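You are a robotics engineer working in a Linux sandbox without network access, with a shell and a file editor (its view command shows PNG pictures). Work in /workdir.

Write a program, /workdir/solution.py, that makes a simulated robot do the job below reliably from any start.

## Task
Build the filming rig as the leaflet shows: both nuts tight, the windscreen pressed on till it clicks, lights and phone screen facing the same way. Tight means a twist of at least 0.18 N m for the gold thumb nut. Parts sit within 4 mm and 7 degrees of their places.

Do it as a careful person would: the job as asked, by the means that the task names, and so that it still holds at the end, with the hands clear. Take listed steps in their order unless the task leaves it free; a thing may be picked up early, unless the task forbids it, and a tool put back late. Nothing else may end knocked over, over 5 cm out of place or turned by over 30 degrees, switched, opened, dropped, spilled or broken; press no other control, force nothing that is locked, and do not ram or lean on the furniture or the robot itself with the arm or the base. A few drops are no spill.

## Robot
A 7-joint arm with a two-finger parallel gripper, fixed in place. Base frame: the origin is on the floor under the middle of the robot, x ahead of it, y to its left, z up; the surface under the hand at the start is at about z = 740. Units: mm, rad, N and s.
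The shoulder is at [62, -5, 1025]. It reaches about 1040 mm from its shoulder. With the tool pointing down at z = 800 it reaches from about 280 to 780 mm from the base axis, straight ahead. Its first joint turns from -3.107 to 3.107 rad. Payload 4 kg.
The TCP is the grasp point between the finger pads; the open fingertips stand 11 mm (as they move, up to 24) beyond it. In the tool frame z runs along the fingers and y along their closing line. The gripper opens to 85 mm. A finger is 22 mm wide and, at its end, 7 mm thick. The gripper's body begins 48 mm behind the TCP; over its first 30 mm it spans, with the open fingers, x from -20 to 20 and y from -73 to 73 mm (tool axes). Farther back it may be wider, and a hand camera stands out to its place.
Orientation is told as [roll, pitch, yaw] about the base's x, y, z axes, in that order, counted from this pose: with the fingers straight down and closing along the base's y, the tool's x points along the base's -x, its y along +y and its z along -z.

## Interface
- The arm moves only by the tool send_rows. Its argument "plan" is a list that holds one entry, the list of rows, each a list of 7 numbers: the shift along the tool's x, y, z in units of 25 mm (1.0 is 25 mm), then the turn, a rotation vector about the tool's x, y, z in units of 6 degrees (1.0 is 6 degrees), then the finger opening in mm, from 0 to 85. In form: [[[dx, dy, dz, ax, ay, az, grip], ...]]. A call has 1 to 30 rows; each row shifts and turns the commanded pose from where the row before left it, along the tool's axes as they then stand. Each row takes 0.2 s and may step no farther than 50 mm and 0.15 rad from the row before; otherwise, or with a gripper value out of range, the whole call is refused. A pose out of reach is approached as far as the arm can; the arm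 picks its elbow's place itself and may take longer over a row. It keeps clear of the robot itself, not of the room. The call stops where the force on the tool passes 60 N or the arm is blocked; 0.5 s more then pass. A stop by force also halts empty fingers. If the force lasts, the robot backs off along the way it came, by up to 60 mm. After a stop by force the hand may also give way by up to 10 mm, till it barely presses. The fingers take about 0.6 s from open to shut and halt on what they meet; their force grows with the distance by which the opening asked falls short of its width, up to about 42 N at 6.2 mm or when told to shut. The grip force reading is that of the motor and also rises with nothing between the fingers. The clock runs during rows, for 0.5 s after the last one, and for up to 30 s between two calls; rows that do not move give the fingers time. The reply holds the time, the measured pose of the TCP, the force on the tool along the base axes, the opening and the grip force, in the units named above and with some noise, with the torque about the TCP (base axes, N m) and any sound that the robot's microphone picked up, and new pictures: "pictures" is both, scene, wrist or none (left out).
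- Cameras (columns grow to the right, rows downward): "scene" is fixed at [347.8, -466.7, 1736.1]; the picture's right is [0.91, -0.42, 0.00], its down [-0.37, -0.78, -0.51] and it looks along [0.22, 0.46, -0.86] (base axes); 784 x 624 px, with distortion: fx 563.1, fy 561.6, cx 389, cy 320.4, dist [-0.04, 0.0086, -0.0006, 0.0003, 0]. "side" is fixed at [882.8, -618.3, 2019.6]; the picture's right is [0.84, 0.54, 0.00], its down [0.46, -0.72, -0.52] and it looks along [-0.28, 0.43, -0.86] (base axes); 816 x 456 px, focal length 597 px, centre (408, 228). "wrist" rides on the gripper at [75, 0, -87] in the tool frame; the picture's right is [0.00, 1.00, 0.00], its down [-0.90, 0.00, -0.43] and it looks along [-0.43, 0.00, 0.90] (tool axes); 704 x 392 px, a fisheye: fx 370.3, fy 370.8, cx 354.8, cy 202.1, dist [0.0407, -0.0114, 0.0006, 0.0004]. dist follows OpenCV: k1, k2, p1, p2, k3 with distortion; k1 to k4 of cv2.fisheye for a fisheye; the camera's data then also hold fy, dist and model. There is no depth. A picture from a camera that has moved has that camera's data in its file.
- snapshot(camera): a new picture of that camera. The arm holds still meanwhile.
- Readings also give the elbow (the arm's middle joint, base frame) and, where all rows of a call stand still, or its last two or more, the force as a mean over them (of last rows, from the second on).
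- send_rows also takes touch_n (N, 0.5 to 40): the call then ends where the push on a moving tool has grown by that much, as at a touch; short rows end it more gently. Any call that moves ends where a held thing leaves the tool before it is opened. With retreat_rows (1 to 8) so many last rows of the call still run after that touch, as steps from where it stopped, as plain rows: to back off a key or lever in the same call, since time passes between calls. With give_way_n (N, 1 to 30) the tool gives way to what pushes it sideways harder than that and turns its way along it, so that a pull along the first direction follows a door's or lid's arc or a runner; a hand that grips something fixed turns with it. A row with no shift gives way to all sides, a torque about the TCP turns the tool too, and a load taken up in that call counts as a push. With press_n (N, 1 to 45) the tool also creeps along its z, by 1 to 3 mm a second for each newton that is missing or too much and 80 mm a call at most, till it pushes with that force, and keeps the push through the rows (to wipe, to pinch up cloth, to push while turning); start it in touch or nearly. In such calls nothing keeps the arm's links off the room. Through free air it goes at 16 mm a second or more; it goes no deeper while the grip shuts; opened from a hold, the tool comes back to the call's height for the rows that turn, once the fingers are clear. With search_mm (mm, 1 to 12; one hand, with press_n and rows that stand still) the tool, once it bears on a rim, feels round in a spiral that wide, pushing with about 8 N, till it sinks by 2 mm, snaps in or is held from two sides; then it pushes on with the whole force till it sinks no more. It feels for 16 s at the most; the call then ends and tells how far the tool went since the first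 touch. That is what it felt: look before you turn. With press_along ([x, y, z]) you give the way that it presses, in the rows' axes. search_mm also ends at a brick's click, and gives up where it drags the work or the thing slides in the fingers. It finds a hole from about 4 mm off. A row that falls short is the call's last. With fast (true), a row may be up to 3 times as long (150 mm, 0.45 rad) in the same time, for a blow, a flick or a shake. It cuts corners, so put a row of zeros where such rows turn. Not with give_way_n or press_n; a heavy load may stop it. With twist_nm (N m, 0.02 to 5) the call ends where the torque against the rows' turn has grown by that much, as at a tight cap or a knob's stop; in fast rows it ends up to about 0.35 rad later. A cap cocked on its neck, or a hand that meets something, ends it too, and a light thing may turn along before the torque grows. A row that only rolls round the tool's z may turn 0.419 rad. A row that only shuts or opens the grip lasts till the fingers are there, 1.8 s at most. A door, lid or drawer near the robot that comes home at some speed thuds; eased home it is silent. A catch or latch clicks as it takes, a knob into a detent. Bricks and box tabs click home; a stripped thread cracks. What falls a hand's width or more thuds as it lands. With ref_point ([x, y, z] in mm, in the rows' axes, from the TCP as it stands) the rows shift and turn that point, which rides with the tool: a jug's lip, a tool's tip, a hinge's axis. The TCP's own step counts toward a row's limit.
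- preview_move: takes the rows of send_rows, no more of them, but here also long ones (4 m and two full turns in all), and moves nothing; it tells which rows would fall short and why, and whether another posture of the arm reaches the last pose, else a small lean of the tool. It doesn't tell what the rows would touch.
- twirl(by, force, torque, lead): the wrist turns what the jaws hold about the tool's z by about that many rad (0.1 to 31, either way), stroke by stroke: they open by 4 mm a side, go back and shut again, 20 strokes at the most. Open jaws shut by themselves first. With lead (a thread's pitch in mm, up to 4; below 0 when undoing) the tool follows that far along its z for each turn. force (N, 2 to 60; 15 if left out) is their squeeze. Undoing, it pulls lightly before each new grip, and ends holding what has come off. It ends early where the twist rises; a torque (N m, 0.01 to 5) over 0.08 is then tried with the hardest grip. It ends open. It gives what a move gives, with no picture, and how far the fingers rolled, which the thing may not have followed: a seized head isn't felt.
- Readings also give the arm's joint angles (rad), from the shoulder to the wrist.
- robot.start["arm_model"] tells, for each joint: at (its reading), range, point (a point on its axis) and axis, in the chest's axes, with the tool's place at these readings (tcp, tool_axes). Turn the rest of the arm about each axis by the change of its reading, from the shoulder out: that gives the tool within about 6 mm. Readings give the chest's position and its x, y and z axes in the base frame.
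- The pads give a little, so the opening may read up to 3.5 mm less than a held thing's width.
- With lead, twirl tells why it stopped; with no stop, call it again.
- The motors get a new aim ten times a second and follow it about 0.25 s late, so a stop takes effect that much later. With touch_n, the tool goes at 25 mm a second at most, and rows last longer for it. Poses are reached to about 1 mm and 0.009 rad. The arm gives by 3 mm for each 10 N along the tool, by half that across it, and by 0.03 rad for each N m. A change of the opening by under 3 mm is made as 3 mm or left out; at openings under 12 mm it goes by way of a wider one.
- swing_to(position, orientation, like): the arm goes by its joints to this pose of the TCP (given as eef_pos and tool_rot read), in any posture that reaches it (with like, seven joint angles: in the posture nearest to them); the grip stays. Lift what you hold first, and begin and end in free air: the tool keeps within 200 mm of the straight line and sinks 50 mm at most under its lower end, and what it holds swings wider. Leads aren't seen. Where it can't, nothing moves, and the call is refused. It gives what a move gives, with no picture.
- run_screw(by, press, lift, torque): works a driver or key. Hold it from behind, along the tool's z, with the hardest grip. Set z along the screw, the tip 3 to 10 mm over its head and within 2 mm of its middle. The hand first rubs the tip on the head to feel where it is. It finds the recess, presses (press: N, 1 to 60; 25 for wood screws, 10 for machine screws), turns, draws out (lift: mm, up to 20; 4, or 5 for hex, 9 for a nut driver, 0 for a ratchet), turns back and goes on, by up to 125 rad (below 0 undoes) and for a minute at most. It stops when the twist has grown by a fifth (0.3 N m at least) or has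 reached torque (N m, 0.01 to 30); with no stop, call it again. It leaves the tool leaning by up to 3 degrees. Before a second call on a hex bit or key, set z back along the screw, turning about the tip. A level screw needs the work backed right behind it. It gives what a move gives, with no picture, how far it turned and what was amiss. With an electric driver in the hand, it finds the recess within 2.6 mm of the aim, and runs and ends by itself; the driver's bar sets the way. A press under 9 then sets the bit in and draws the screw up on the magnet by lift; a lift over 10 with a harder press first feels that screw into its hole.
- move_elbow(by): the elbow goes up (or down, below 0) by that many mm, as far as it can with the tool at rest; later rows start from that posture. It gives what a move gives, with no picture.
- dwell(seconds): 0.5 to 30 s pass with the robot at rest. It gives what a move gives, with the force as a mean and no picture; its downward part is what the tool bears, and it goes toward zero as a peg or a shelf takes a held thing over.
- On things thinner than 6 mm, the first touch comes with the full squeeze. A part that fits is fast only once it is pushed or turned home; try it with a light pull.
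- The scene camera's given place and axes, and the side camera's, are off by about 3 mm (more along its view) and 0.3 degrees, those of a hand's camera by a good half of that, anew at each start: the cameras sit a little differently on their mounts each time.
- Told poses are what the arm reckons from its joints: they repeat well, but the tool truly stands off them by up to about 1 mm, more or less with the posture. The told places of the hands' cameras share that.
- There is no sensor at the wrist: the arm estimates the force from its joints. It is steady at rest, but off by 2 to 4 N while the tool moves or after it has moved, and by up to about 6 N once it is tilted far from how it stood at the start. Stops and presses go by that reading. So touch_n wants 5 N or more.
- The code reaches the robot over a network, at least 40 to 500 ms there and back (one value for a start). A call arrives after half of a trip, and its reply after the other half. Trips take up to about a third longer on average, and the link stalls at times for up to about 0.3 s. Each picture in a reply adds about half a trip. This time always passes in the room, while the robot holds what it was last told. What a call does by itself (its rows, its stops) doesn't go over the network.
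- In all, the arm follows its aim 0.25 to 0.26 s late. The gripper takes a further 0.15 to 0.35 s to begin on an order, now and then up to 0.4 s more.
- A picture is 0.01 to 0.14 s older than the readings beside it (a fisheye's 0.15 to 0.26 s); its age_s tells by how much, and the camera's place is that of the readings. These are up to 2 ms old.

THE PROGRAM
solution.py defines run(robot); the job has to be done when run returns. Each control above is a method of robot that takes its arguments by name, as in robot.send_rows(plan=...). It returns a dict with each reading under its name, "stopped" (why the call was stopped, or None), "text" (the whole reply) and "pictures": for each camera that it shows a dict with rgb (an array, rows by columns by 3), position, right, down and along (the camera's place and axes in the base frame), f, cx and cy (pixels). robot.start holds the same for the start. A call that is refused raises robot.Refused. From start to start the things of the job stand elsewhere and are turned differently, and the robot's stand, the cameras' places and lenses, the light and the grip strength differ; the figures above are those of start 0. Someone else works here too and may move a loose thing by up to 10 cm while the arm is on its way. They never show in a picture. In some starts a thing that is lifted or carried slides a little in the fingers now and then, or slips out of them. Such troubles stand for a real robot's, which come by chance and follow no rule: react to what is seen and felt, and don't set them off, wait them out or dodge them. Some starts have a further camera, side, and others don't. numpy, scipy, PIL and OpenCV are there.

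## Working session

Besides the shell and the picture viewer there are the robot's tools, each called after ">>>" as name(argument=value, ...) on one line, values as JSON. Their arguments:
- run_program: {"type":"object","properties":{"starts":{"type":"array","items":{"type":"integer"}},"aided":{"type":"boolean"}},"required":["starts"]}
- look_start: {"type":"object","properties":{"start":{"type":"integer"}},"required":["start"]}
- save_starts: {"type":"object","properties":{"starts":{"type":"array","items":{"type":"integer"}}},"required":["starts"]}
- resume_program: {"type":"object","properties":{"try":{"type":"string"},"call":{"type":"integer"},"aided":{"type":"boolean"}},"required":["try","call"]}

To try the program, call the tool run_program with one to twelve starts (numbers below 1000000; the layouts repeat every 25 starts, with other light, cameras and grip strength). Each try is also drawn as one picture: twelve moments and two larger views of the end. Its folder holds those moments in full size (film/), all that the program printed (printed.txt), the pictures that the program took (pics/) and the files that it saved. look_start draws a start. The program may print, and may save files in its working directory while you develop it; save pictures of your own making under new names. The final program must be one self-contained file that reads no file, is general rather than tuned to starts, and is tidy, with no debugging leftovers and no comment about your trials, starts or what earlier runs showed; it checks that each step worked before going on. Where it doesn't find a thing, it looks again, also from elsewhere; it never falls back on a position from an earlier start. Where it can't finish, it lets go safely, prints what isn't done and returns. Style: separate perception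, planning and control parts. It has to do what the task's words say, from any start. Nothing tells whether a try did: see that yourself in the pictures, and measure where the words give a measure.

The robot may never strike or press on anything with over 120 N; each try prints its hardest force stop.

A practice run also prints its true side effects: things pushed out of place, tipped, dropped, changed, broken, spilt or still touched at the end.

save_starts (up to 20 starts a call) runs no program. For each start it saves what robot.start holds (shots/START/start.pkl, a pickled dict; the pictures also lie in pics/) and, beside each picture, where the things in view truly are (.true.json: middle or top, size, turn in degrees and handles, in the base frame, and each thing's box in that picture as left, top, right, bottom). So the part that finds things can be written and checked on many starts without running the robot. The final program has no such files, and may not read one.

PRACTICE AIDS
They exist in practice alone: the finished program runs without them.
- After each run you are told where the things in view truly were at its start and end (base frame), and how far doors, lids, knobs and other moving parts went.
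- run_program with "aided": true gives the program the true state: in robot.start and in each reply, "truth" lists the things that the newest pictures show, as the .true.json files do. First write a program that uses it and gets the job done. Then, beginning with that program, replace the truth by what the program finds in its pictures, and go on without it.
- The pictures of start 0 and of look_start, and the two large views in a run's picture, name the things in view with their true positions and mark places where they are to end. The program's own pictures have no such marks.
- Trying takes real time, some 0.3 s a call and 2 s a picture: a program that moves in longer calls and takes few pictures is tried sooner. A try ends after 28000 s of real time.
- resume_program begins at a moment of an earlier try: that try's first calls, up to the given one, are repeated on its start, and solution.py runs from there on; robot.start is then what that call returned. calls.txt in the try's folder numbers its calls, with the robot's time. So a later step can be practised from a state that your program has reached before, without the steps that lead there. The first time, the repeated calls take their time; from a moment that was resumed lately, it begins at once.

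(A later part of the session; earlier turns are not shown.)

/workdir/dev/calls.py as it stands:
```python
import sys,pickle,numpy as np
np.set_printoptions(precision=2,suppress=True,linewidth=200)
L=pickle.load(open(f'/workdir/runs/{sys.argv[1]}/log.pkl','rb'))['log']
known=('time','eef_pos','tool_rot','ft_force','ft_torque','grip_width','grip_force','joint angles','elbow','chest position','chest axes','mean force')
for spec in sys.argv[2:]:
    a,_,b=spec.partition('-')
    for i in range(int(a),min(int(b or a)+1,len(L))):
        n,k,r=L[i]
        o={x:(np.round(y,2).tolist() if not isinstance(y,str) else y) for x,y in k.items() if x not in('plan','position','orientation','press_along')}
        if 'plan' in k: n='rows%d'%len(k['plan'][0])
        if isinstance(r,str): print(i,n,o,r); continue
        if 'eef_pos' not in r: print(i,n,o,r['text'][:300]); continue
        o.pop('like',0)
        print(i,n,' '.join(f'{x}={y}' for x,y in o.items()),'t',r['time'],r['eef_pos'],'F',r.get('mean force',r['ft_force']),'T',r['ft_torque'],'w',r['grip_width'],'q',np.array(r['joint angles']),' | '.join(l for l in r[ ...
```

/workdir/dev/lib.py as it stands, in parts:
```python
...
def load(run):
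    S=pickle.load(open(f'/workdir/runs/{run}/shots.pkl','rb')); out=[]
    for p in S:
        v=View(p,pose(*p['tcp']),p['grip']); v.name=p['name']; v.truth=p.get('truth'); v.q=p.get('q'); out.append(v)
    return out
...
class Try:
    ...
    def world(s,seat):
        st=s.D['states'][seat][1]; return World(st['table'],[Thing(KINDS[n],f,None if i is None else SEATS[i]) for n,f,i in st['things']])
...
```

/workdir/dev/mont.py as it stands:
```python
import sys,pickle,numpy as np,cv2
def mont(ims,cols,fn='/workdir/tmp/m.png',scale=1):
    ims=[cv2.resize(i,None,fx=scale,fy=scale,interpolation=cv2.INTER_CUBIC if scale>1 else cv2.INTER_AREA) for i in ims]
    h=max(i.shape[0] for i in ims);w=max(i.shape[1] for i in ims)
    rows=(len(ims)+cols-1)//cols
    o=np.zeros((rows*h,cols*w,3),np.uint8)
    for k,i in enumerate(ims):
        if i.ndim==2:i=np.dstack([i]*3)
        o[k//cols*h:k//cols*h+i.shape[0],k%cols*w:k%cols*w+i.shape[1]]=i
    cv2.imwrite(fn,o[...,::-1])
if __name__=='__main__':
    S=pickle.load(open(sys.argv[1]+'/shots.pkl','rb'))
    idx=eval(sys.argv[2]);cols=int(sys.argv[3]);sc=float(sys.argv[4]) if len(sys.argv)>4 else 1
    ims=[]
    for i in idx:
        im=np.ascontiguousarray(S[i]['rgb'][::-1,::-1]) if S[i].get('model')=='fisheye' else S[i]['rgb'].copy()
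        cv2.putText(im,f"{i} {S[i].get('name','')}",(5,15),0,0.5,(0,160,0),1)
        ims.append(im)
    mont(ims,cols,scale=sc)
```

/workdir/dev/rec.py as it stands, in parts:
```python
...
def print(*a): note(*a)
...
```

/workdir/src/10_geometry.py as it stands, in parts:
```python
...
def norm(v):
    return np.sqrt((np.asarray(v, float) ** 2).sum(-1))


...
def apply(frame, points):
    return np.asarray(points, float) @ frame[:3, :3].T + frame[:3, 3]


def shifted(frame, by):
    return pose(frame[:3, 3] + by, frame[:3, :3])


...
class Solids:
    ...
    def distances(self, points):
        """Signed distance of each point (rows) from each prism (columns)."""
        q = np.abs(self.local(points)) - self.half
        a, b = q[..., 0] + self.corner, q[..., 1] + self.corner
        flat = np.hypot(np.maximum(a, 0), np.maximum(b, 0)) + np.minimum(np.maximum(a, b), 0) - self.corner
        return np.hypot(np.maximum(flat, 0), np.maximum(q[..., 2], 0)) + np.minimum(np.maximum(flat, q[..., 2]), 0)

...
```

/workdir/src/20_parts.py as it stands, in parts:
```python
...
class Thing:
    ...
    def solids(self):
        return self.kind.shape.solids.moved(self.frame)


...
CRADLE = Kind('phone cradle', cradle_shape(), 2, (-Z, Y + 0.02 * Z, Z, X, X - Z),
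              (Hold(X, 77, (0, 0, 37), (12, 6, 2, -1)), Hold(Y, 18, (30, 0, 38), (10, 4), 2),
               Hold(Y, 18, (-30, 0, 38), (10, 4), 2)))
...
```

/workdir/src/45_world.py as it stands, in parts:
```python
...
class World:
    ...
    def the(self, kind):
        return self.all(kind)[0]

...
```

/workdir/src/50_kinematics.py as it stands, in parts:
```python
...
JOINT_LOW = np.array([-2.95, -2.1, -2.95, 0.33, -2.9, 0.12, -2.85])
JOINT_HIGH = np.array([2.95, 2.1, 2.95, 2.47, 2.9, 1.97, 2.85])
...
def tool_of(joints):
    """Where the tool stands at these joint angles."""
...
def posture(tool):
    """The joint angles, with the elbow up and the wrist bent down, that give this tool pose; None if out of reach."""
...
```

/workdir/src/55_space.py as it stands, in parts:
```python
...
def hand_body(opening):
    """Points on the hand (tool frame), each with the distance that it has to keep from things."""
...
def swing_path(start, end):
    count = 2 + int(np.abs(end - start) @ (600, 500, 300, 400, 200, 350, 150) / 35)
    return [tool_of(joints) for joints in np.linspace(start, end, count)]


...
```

```bash
cd /workdir; cat runs/016_start1/notes.txt | cut -c1-200;  cat tmp/w.txt | sort -n
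```

```text
[12] REFUSED swing_to it found no way there; nothing moved
[20] survey [] []
[20] site (np.float64(-1.0), Drag(side=1, angle=-0.13962634015954636, slide=0), ['thumb nut', 'microphone mount', 'fill light']) cpu 146.86
[25]   refit base 0.76(0.78/0.99/278) [-0.39 -1.13 -0.  ] [-0.04 -0.02  0.05]  T[-0.  0.  0.] t0
[27]   refit base 0.74(0.76/0.98/615) [ 0.01  0.07 -0.1 ] [ 0.06 -0.04 -0.09]  T[-0.1 -0.   0.1] t0
[29]   width 20.1
[37]   refit base 0.63(0.65/0.98/671) [-2.54  4.77  0.49] [ 0.01 -0.03  1.3 ]  T[ 0.  -0.1 -0.3] t0
[37]   NEAR base 0.73(0.74/0.98/668) [-2.74  5.03  0.34] tilt 0  T[ 0.2 -0.4 -0.2] t0
[37] site (np.float64(-1.0), None, ['thumb nut', 'microphone mount', 'fill light']) cpu 223.7
[37] take thumb nut cost 0.2 w 28 tilt 15 up-tilt 15
[41]   refit thumb nut 0.71(0.85/0.95/47) [-0.64 -0.2  -0.11] [-0.  0. -0.]  T[ 0.6 -0.2 -0.2] t0
[43]   refit thumb nut 0.73(0.81/0.97/98) [ 0.01 -0.05 -0.02] [-0.01  0.    0.  ]  T[ 0.6 -0.1 -0.2] t0
[45]   width 27.3
[51]   load 0.83/27  [-0.58 -0.01 -0.  ] [ 0.   -0.06 -0.  ]  T[-0.   0.1  0.6] t0
[55] take microphone mount cost 2.87 w 32 tilt 30 up-tilt 60
[56] While making room: there is no free way.
[56] site (np.float64(1.0), None, ['microphone mount', 'fill light']) cpu 264.45
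[56] take microphone mount cost 2.87 w 32 tilt 30 up-tilt 60
[57] While making room: there is no free way.
[57] site (np.float64(1.0), None, ['microphone mount', 'fill light']) cpu 304.45
[57] take microphone mount cost 2.87 w 32 tilt 30 up-tilt 60
[58] While making room: there is no free way.
[58] site (np.float64(1.0), None, ['microphone mount', 'fill light']) cpu 345.01
[58] take microphone mount cost 2.87 w 32 tilt 30 up-tilt 60
[59] While making room: there is no free way.
[59] === seat 0 battery t 254.5 cpu 346.66
[60] take battery cost 0.0 w 46 tilt 0 up-tilt 0
[66]   refit battery 0.89(0.98/0.99/70) [ 0.1  -0.2   0.22] [ 0.    0.01 -0.01]  T[-0.5 -1.1 -0.7] t0
[68]   refit battery 0.89(0.95/0.98/142) [ 0.08 -0.23  0.32] [ 0.03 -0.02 -0.1 ]  T[-0.6 -0.8 -1. ] t0
[70]   width 45.9
[76]   load 0.88/58  [-0.23  0.05  0.01] [-0.    0.2  -0.09]  T[-0.3 -0.4 -0.9] t0
[76]   refit base 0.75(0.79/0.98/261) [-0.25 -0.4  -0.26] [-0.01  0.   -0.08]  T[0.5 0.  0.1] t0
[78]   load 0.89/58  [-0.24  0.05  0.01] [ 0.    0.21 -0.06]  T[ 0.5 -0.7 -0.5] t0
[78]   refit base 0.72(0.74/0.99/397) [ 0.01 -0.02 -0.11] [-0.    0.04  0.02]  T[0.5 0.1 0.2] t0
[86]     push 18 felt 17.2 over floor 5.7
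[86]   enter True (0, False) short 1.69 [0.81 0.41]
[93]     push 35 felt 31.9 over floor -0.4
[93]   home False -3.41
[96]   confirm 1.71 0.86(0.95/0.98/64)[0.6  0.37 1.71] [-0.08 -0.34 -0.26]  T[0.5 0.1 0.7] t0
[105]     push 35 felt 33.5 over floor 4.9
[106]   pressed 0.91 []
[106] === seat 1 bar t 334.9 cpu 347.39
[107] take bar cost 0.2 w 30 tilt 15 up-tilt 15
[112]   refit bar 0.81(0.87/1.00/95) [-0.41 -0.46  0.42] [ 0.01 -0.01  0.03]  T[ 0.2 -0.8 -0.7] t0
[114]   refit bar 0.83(0.86/1.00/197) [ 0.05  0.1  -0.02] [ 0.   -0.   -0.03]  T[ 0.2 -0.9 -0.7] t0
[116]   width 30.1
[121]   load 0.76/56  [-0.02  0.04 -0.  ] [-0.    0.06  0.03]  T[-0.2 -0.8 -0.9] t0
[121]   refit base 0.73(0.78/0.97/187) [0.1  0.15 0.12] [ 0.01 -0.04  0.08]  T[ 0.4 -0.1  0.1] t0
[123]   load 0.74/56  [-0.02  0.01 -0.  ] [-0.    0.06  0.04]  T[ 0.4 -0.8 -0.6] t0
[123]   refit base 0.75(0.78/0.98/244) [-0.32  0.16 -0.66] [-0.01 -0.02 -0.09]  T[ 0.7 -0.3  0.7] t0
[125]   enter True (0, False) short 1.89 [0.57 0.4 ]
[128]     push 20 felt 19.0 over floor 4.9
[128]   home False 1.89
[131]   confirm 2.9 0.81(0.86/1.00/86)[0.49 0.3  2.9 ] [-0.09  0.29 -0.05]  T[ 0.7 -0.3  1.2] t0
[139]     push 20 felt 18.4 over floor 5.5
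[140]   pressed 1.46 []
0 front   95 0.4 0.1 0.0 0.0 1.3 2.6 0.1 0.2 0.1 0.6 0.1 0.2 0.4 3+1s  
1 front  161 0.1 0.5 0.0 0.1 5.8 5.5 0.2 0.2 0.2 0.5 0.3 0.2 0.1 37+5s (1, -8, 0)  | microphone mount 8.1 | fill light 9.2 5.4
2 front   23 0.1 0.6 0.0 0.0 0.3 3.3 0.0 0.1 0.2 0.3 0.1 0.7 0.2 91+1s (1, 16, 0) 
3 front   93 0.1 0.1 0.0 0.0 0.3 5.5 0.2 0.1 0.0 1.1 4.5 0.2 0.7 4+2s   | fill light 9.8
4 front   -8 0.3 0.0 0.0 0.0 0.9 5.5 0.0 0.1 0.2 0.3 0.4 0.4 0.8 43+5s (1, -8, 28)  | fill light 10.3 6.5
5 front  -79 1.1 0.1 0.0 0.1 0.3 5.5 0.2 0.5 0.1 0.0 0.2 0.2 0.0 239+8s (-1, -8, 0)  | fill light 9.1 5.5
6 front  123 1.4 0.5 0.0 1.9 0.9 5.5 0.3 0.2 0.0 0.2 0.0 0.2 0.7 5+5s   | fill light 11.5 5.8
7 front  127 0.1 0.4 0.0 5.5 0.6 5.7 0.7 0.0 0.0 0.2 0.2 0.2 0.5 182+9s (1, -8, 0)  | thumb nut 3.9 | fill light 9.2 5.7
8 front  -96 0.1 0.1 0.0 0.2 0.4 5.5 0.1 0.7 0.0 0.1 0.0 0.2 0.1 4+3s   | fill light 8.0
9 front  177 0.3 0.0 0.0 0.0 0.4 5.5 0.1 0.1 0.1 0.5 0.1 0.2 0.0 4+4s   | fill light 9.6 6.0
10 front  -59 0.1 0.1 0.0 0.1 0.4 5.5 0.1 0.5 0.0 0.3 0.1 0.2 0.3 4+6s   | fill light 9.7 6.0
11 front    8 0.2 1.1 0.0 5.5 0.7 5.4 0.0 0.1 0.0 1.3 0.3 0.7 0.4 91+2s (-1, 8, -40)  | thumb nut 3.6
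12 front   -1 1.1 1.9 0.0 0.0 0.3 2.2 0.6 0.4 0.0 0.5 0.1 1.1 0.8 152+3s (1, -8, 0) 
13 front  165 0.2 0.0 0.0 0.0 1.4 5.5 0.1 0.1 0.7 0.5 3.4 0.2 0.5 9+4s   | fill light 5.9
14 front  -78 0.2 0.1 0.0 0.1 1.8 5.5 0.1 0.5 0.0 0.6 0.2 0.2 0.0 4+4s   | fill light 9.2 5.6
15 front   -8 0.6 0.0 0.0 5.5 1.7 2.1 0.0 0.2 0.0 0.2 0.1 0.5 0.1 171+2s (-1, -8, -15)  | thumb nut 3.6
16 front  125 0.1 0.0 0.0 0.1 0.3 5.5 2.9 0.7 0.1 0.1 0.1 0.2 0.1 37+2s (1, -8, 0)  | fill light 7.3
17 front  -27 0.5 1.9 0.0  XX 5.8 5.9 2.4  XX 0.2 0.1 0.2 0.2 0.0 110+66s   | thumb nut NONE | microphone mount NONE | fill light NONE
18 front  -34 0.2 0.1 0.0 0.0 0.3 5.5 0.1 0.6 0.2 1.2 0.6 0.2 0.0 4+29s   | fill light NONE
19 front -154 0.5 0.4 0.0 5.5 0.3 5.5 0.2 0.1 0.0 0.6 0.1 0.2 0.1 9+4s   | thumb nut 3.6 | fill light 9.0 5.4
```

```bash
cd /workdir; cat runs/016_start3/notes.txt | cut -c1-170; cat runs/016_start3/printed.txt | head
```

```text
[19] survey [] []
[19] site (np.float64(-1.0), None, ['fill light']) cpu 53.87
[19] take fill light cost 1.5 w 20.4 tilt 0 up-tilt 90
[24]   refit fill light 0.39(0.40/0.99/301) [ 2.88 -2.43 -0.48] [-0.    0.02 -0.14]  T[ 25.4 -14.    0.7] t90
[24]   NEAR fill light 0.59(0.61/0.99/303) [ 26.25 -16.94   0.15] tilt 90  T[2.1 0.5 0.1] t90
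[24] take fill light cost 3.56 w 20.4 tilt 31 up-tilt 60
[28]   refit fill light 0.55(0.59/0.95/282) [ 0.99  0.22 -0.2 ] [-0.02  0.05  0.19]  T[1.1 0.3 0.3] t90
[30]   refit fill light 0.60(0.63/0.97/490) [-0.29 -0.33  0.92] [0.05 0.01 0.02]  T[ 1.4  0.6 -0.6] t90
[32]   width 20.7
[36] REFUSED swing_to it found no way there; nothing moved
[39] REFUSED swing_to it found no way there; nothing moved
[44]   load 0.70/89 SLIP [-0.66  0.69  2.15] [-1.29 -0.48 -0.39]  T[ 2.7  2.4 -0.3] t0
[48] === seat 0 battery t 148.1 cpu 58.59
[49] take battery cost 0.0 w 46 tilt 0 up-tilt 0
[54]   refit battery 0.91(0.99/1.00/71) [ 0.23 -0.28  0.  ] [ 0.    0.01 -0.1 ]  T[ 0.5  0.9 -0. ] t0
[56]   refit battery 0.92(0.96/1.00/144) [ 0.13 -0.01 -0.1 ] [ 0.01 -0.01  0.01]  T[0.4 0.9 0.1] t0
[58]   width 45.9
[64]   load 0.84/58  [0.47 0.03 0.02] [ 0.    0.31 -0.06]  T[1.  1.5 0.1] t0
[64]   refit base 0.78(0.82/0.98/268) [-0.45 -0.55 -0.43] [-0.07 -0.04 -0.06]  T[1.3 0.7 1. ] t0
[66]   load 0.83/58  [0.5  0.02 0.02] [ 0.    0.35 -0.07]  T[ 0.9  0.8 -0.5] t0
[66]   refit base 0.75(0.77/0.99/405) [ 0.1  -0.2   0.34] [-0.03 -0.02 -0.01]  T[1.2 0.9 0.7] t0
[72]     push 18 felt 16.2 over floor 8.3
[72]   enter True (0, False) short 4.33 [1.13 0.18]
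[77]     push 35 felt 34.5 over floor 2.6
[77]   home True -0.37
[80]   confirm 1.28 0.83(0.95/0.96/62)[1.05 0.36 1.28] [-0.25 -0.43  0.05]  T[1.3 0.8 1.2] t0
[80] === seat 1 bar t 206.2 cpu 59.26
[81] take bar cost 0.15 w 30 tilt 0 up-tilt 0
[87]   refit bar 0.85(0.90/1.00/105) [ 0.09 -0.62  0.47] [ 0.01  0.02 -0.09]  T[1.4 1.2 0.6] t0
[89]   refit bar 0.87(0.89/1.00/230) [0.2  0.26 0.43] [0.06 0.03 0.  ]  T[1.2 0.9 0.1] t0
[91]   width 29.9
[97]   load 0.73/62  [-0.36  0.   -0.01] [-0.    0.09 -0.04]  T[1.2 1.  0.8] t0
[97]   refit base 0.73(0.78/0.96/257) [-0.23  0.35 -0.04] [ 0.01 -0.02  0.06]  T[1.5 0.5 0.7] t0
[99]   load 0.77/62  [ 0.23 -0.    0.  ] [-0.    0.03 -0.06]  T[1.1 0.3 0.1] t0
[99]   refit base 0.77(0.81/0.97/317) [ 0.04 -0.07  0.24] [ 0.   -0.03 -0.02]  T[1.4 0.6 0.5] t0
[101]   enter True (0, False) short 0.83 [0.57 0.14]
[104]     push 20 felt 19.4 over floor 3.6
[104]   home True 0.63
[107]   confirm 1.4 0.80(0.84/1.00/111)[0.53 0.31 1.4 ] [-0.39 -0.43  0.06]  T[1.4 0.6 1. ] t0
[107]   confirm 1.4 0.80(0.84/1.00/111)[0.53 0.31 1.4 ] [-0.39 -0.43  0.06]  T[1.4 0.6 1. ] t0
```

View /workdir/runs/016_start3/film.png

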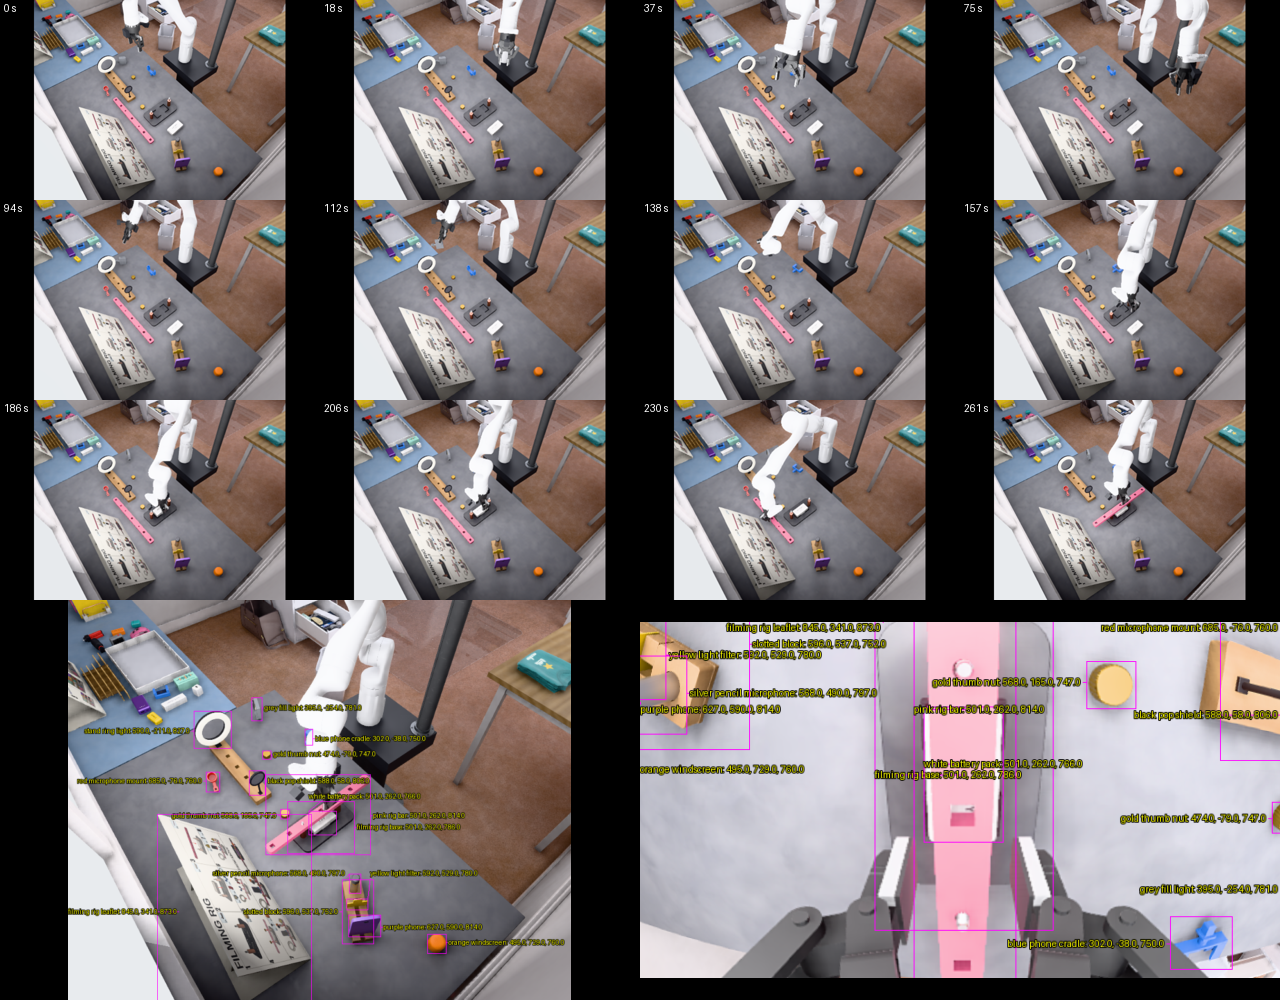

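```bash
cd /workdir; python3 dev/calls.py 016_start3 20-23 34-53 | sed 's/joints allow.*\]//; s/T \[[^]]*\]//' | cut -c1-200; cat > tmp/c3.py <<'E'
exec(open('/workdir/dev/lib.py').read())
A=Try('016_start3');W=A.world(0)
last={}
for i,(n,k,r) in enumerate(A.L):
    if isinstance(r,str): continue
    for t in r.get('truth') or []:
        if 'nut' in t['name']: continue
        if t['name'] in last and norm(np.array(t['centre'])-last[t['name']][1])>1.5 and any(x in t['name'] for x in('cradle','pop','fill')): print(last[t['name']][0],'->',i,t['name'],last[t['name']][1],t['centre'],t['yaw'],t['tilt'])
        last[t['name']]=(i,t['centre'])
    if 34<i<54 and 'joint angles' in r:
        T=tool_of(np.array(r['joint angles']));P=apply(T,hand_body(20)[:,:3]);d=W.the(CRADLE).solids.distances(P).min(1);print('   ',i,d.min().round(),hand_body(20)[d.argmin()])
print(W.the(CRADLE).middle)
E
python3 tmp/c3.py
```

```text
20 rows2  t 75.1 [355.8, 509.9, 1107.8] F [-0.99, -1.61, -2.44]  w 36.4 q [ 1.02  0.33 -0.03  1.37  0.01  0.96 -0.  ] 
21 swing_to  t 78.5 [588.5, 87.5, 1099.0] F [0.4, 0.2, -3.6]  w 36.4 q [ 0.17  0.36  0.01  1.27 -0.    1.27  0.09] 
22 swing_to  t 81.9 [420.2, -309.4, 1107.1] F [0.4, -1.2, -0.6]  w 36.4 q [-0.69  0.39  0.04  1.17 -0.02  1.58  0.18] 
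23 rows7  t 84.3 [420.3, -308.6, 897.6] F [-0.9, -2.0, -1.0]  w 36.4 q [-0.7   0.54  0.01  1.64 -0.01  0.97  0.17] 
34 rows5  t 109.2 [438.0, -243.9, 835.8] F [-1.7, -0.3, -1.6]  w 20.7 q [-0.64  0.48  0.08  2.32 -2.18  0.27  2.34] 
35 rows4  t 112.3 [438.2, -244.4, 956.3] F [-0.5, -0.3, -1.9]  w 20.7 q [-1.68  0.48 -1.3   2.13 -2.24 -0.46  2.43] 
36 swing_to {'like': [-1.1, 0.54, -0.87, 2.03, -1.19, 0.16, 1.82]} it found no way there; nothing moved
37 rows30  t 119.7 [614.1, -107.3, 975.6] F [-0.7, -1.1, -3.8]  w 20.4 q [-1.27  0.77 -1.23  2.01 -1.77 -0.19  2.5 ] 
38 rows1  t 120.8 [614.3, -98.7, 972.5] F [0.2, -1.2, -1.7]  w 20.4 q [-1.27  0.79 -1.25  2.01 -1.78 -0.2   2.54] 
39 swing_to {'like': [-0.52, 0.59, -0.43, 1.93, -0.14, 0.78, 1.21]} it found no way there; nothing moved
40 rows30  t 128.3 [587.5, 53.5, 912.3] F [0.5, -0.5, -3.2]  w 20.4 q [-0.68  0.63 -0.56  1.95 -0.98  0.49  1.91] 
41 rows19  t 133.1 [446.9, 16.4, 841.8] F [0.4, -0.9, -0.3]  w 20.4 q [-0.31  0.57 -0.14  1.92 -0.35  0.82  1.42] 
42 swing_to  t 137.9 [407.8, -222.1, 956.4] F [0.4, -1.8, -1.4]  w 20.4 q [0.06 0.65 0.01 1.83 0.92 1.4  0.6 ] 
43 rows5  t 139.8 [407.5, -222.5, 829.8] F [0.1, -0.1, -0.7]  w 20.4 q [0.08 0.93 0.03 1.85 0.96 1.21 0.37] 
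44 rows2 pictures=wrist t 141.1 [407.6, -222.5, 830.3] F [0.26, -0.12, -0.58]  w 20.4 q [0.08 0.92 0.03 1.85 0.96 1.21 0.37] 
45 rows2  t 142.9 [409.0, -221.3, 817.2] F [1.0, -0.7, 0.4]  w 20.4 q [0.07 0.95 0.03 1.82 0.95 1.21 0.37] 
46 rows4 touch_n=8 t 144.7 [409.0, -221.4, 810.1] F [-0.3, -3.3, 3.4]  w 20.4 q [0.07 0.97 0.03 1.82 0.95 1.2  0.36] 
47 rows2  t 146.4 [408.9, -221.5, 808.9] F [-0.67, -3.23, 1.79]  w 28.6 q [0.07 0.97 0.03 1.82 0.95 1.2  0.35] 
48 rows4  t 148.1 [426.0, -181.7, 834.6] F [1.7, -2.0, 0.2]  w 28.6 q [ 0.13  0.93 -0.    1.75  0.87  1.31  0.4 ] 
49 snapshot {'camera': 'scene'} taken
50 rows2  t 150.6 [425.7, -182.2, 834.2] F [1.67, -2.02, 0.12]  w 62.6 q [ 0.13  0.94 -0.    1.75  0.87  1.31  0.4 ] 
51 rows3  t 152.3 [425.3, -181.8, 917.3] F [-0.9, -1.9, 0.6]  w 62.6 q [ 0.12  0.76 -0.01  1.75  0.85  1.42  0.54] 
52 swing_to  t 156.6 [508.1, 333.0, 917.1] F [0.6, 0.1, -0.5]  w 62.6 q [ 0.63  0.69 -0.01  1.27  0.01  1.18 -0.55] 
53 rows2  t 157.9 [508.7, 333.1, 857.1] F [-1.3, -0.5, -2.7]  w 62.6 q [ 0.63  0.76 -0.01  1.35  0.01  1.03 -0.55] 
33 -> 34 grey fill light [465.0, -255.0, 771.0] [465.0, -254.0, 799.0] -118.0 90
34 -> 35 grey fill light [465.0, -254.0, 799.0] [465.0, -255.0, 920.0] -120.0 90
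    35 230.0 [-20.   -24.75 -13.53   2.87]
35 -> 37 grey fill light [465.0, -255.0, 920.0] [652.0, -97.0, 951.0] -165.0 110
    37 240.0 [-58.    -9.   -78.     8.17]
37 -> 38 grey fill light [652.0, -97.0, 951.0] [652.0, -88.0, 948.0] -163.0 110
    38 237.0 [-58.    -9.   -78.     8.17]
38 -> 40 grey fill light [652.0, -88.0, 948.0] [612.0, 82.0, 885.0] -125.0 105
38 -> 40 black pop shield [590.0, 59.0, 806.0] [588.0, 55.0, 807.0] -180.0 5
    40 194.0 [-58.    -9.   -78.     8.17]
40 -> 41 grey fill light [612.0, 82.0, 885.0] [448.0, 37.0, 800.0] 21.0 75
    41 64.0 [ -8.   -22.27  17.47   1.  ]
41 -> 42 blue phone cradle [358.0, -21.0, 773.0] [302.0, -38.0, 750.0] 99.0 91
41 -> 42 grey fill light [448.0, 37.0, 800.0] [396.0, -256.0, 928.0] 70.0 0
    42 138.0 [100.    -8.5  -81.     8.38]
42 -> 43 grey fill light [396.0, -256.0, 928.0] [395.0, -256.0, 801.0] 70.0 0
    43 61.0 [  73.33  -46.   -132.     11.95]
    44 61.0 [  73.33  -46.   -132.     11.95]
44 -> 45 grey fill light [395.0, -256.0, 801.0] [396.0, -254.0, 788.0] 69.0 1
    45 61.0 [  73.33  -46.   -132.     11.95]
45 -> 46 grey fill light [396.0, -254.0, 788.0] [396.0, -254.0, 781.0] 69.0 1
    46 60.0 [  73.33  -46.   -132.     11.95]
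    47 59.0 [  73.33  -46.   -132.     11.95]
    48 64.0 [ 20.   -63.14 -67.25   7.31]
    50 64.0 [ 20.   -63.14 -67.25   7.31]
    51 115.0 [ 91.5  -17.   -81.     8.38]
    52 327.0 [-15.    68.   -58.     6.54]
    53 301.0 [-15.    68.   -58.     6.54]
92 -> 93 black pop shield [588.0, 55.0, 807.0] [588.0, 58.0, 807.0] -180.0 0
[356.72 -21.24 773.71]
```

```bash
cd /workdir; cat > tmp/c3.py <<'E'
exec(open('/workdir/dev/lib.py').read())
A=Try('016_start3')
print([ (j['range']) for j in A.L[0][2]['arm_model']['joints']] if 'joints' in A.L[0][2]['arm_model'] else A.L[0][2]['arm_model'])
T=tool_of(np.array(A.L[34][2]['joint angles']))
JOINT_LOW[4:]=-9,0,-9;JOINT_HIGH[4:]=9
for z in range(-30,150,15): print(z,posture(shifted(T,z*Z)))
for run in ('011_start8','012_start0','013_start0','016_start1','016_start3'):
    L=pickle.load(open(f'runs/{run}/log.pkl','rb'))['log'];q0=None
    for i,(n,k,r) in enumerate(L):
        if isinstance(r,str): 
            P=np.array([t[:3,3] for t in swing_path(q0,np.array(k['like']))]);print(run,i,'refused',q0,np.array(k['like']),'sink',(min(P[0,2],P[-1,2])-P[:,2].min()).round());continue
        if 'joint angles' in r:
            q0=np.array(r['joint angles'])
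            if abs(q0[2])>.2 or (n=='swing_to' and np.abs(q0-k['like']).max()>.1): print(run,i,n,q0,np.array(k.get('like',[])))
E
python3 tmp/c3.py | cut -c1-170
```

```text
{'at': [2.16787, -0.76952, 1.41023, 1.60308, 0.75922, 1.65911, 2.40489], 'range': [[-3.05433, 3.05433], [-2.19911, 2.19911], [-3.05433, 3.05433], [0.03491, 2.53073], [-3.
-30 [-0.7   0.57  0.    2.34 -2.54  0.33  2.71]
-15 [-0.7   0.52  0.    2.33 -2.43  0.28  2.6 ]
0 [-0.7   0.47  0.    2.32 -2.27  0.24  2.44]
15 [-0.7   0.43  0.    2.31 -2.06  0.21  2.22]
30 [-0.7   0.39  0.    2.29 -1.78  0.19  1.94]
45 [-0.7   0.34  0.    2.27 -1.47  0.18  1.62]
60 [-0.7   0.31  0.    2.26 -1.17  0.2   1.32]
75 [-0.7   0.27  0.    2.23 -0.94  0.23  1.08]
90 [-0.7   0.23  0.    2.21 -0.76  0.27  0.9 ]
105 [-0.7   0.2   0.    2.19 -0.64  0.31  0.77]
120 [-0.7   0.17  0.    2.16 -0.55  0.36  0.67]
135 [-0.7   0.14  0.    2.13 -0.48  0.41  0.6 ]
011_start8 11 refused [-0.07 -0.22  0.01  2.15  0.    0.68  0.  ] [-0.61 -0.22  0.    2.15  0.    0.67 -0.  ] sink 0.0
011_start8 113 twirl [ 1.07  0.45  1.13  2.24 -0.56  0.74 -1.26] []
011_start8 114 send_rows [ 1.07  0.45  1.13  2.24 -0.56  0.74 -1.26] []
011_start8 115 send_rows [ 1.25  0.35  1.29  2.16 -0.38  0.88 -1.43] []
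011_start8 116 send_rows [ 1.24  0.35  1.29  2.16 -0.38  0.88 -1.43] []
011_start8 117 send_rows [ 1.24  0.35  1.29  2.16 -0.38  0.88 -1.43] []
011_start8 159 refused [ 0.44  1.   -0.    0.93 -1.6  -0.95  0.96] [ 0.39  0.97  0.    0.89 -0.91 -0.1   1.02] sink 0.0
012_start0 0 start [ 0.32  0.26 -0.41  1.41  0.1   1.5   2.42] []
012_start0 1 send_rows [ 0.32  0.26 -0.41  1.41  0.1   1.5   2.42] []
012_start0 2 swing_to [ 0.46  0.03 -0.36  1.77  0.06  1.09  1.21] [ 0.61  0.02 -0.2   1.78  0.05  1.09  1.21]
012_start0 12 refused [-0.13 -0.22  0.01  2.16  0.    0.67  0.  ] [-0.67 -0.22  0.    2.15  0.    0.67 -0.  ] sink 0.0
012_start0 13 send_rows [-0.23 -0.25  0.35  2.17  0.19  0.69 -0.19] []
012_start0 14 send_rows [-0.23 -0.25  0.34  2.17  0.19  0.69 -0.2 ] []
012_start0 80 twirl [ 0.83  0.91  0.7   1.24 -0.54  1.17 -2.98] []
012_start0 81 twirl [ 0.81  0.9   0.67  1.25 -0.52  1.16 -2.82] []
012_start0 101 twirl [ 1.1   0.7   0.83  1.76 -0.61  0.96 -3.07] []
012_start0 102 twirl [ 1.1   0.71  0.84  1.75 -0.62  0.98 -3.07] []
016_start1 0 start [ 0.17  0.24  0.55  1.58 -0.13  1.35 -2.75] []
016_start1 1 send_rows [ 0.17  0.24  0.55  1.58 -0.13  1.35 -2.75] []
016_start1 2 swing_to [ 0.52  0.01  0.14  1.87 -0.06  1.01 -1.37] [ 0.66  0.01  0.27  1.87 -0.06  1.01 -1.38]
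016_start1 12 refused [ 0.1  -0.22  0.01  2.15 -0.02  0.67  0.02] [-0.42 -0.22  0.    2.15  0.    0.67 -0.  ] sink 0.0
016_start3 0 start [ 2.17 -0.77  1.41  1.6   0.76  1.66  2.4 ] []
016_start3 1 send_rows [ 2.17 -0.77  1.41  1.6   0.76  1.66  2.4 ] []
016_start3 2 swing_to [ 1.66 -0.49  0.69  1.9   0.36  1.15  1.23] [ 1.71 -0.49  0.7   1.88  0.38  1.17  1.2 ]
016_start3 31 send_rows [-0.53  0.57  0.23  2.34 -2.28  0.4   2.43] []
016_start3 32 send_rows [-0.53  0.57  0.23  2.34 -2.28  0.4   2.43] []
016_start3 33 send_rows [-0.53  0.57  0.23  2.34 -2.28  0.4   2.43] []
016_start3 35 send_rows [-1.68  0.48 -1.3   2.13 -2.24 -0.46  2.43] []
016_start3 36 refused [-1.68  0.48 -1.3   2.13 -2.24 -0.46  2.43] [-1.1   0.54 -0.87  2.03 -1.19  0.16  1.82] sink 0.0
016_start3 37 send_rows [-1.27  0.77 -1.23  2.01 -1.77 -0.19  2.5 ] []
016_start3 38 send_rows [-1.27  0.79 -1.25  2.01 -1.78 -0.2   2.54] []
016_start3 39 refused [-1.27  0.79 -1.25  2.01 -1.78 -0.2   2.54] [-0.52  0.59 -0.43  1.93 -0.14  0.78  1.21] sink 0.0
016_start3 40 send_rows [-0.68  0.63 -0.56  1.95 -0.98  0.49  1.91] []
```

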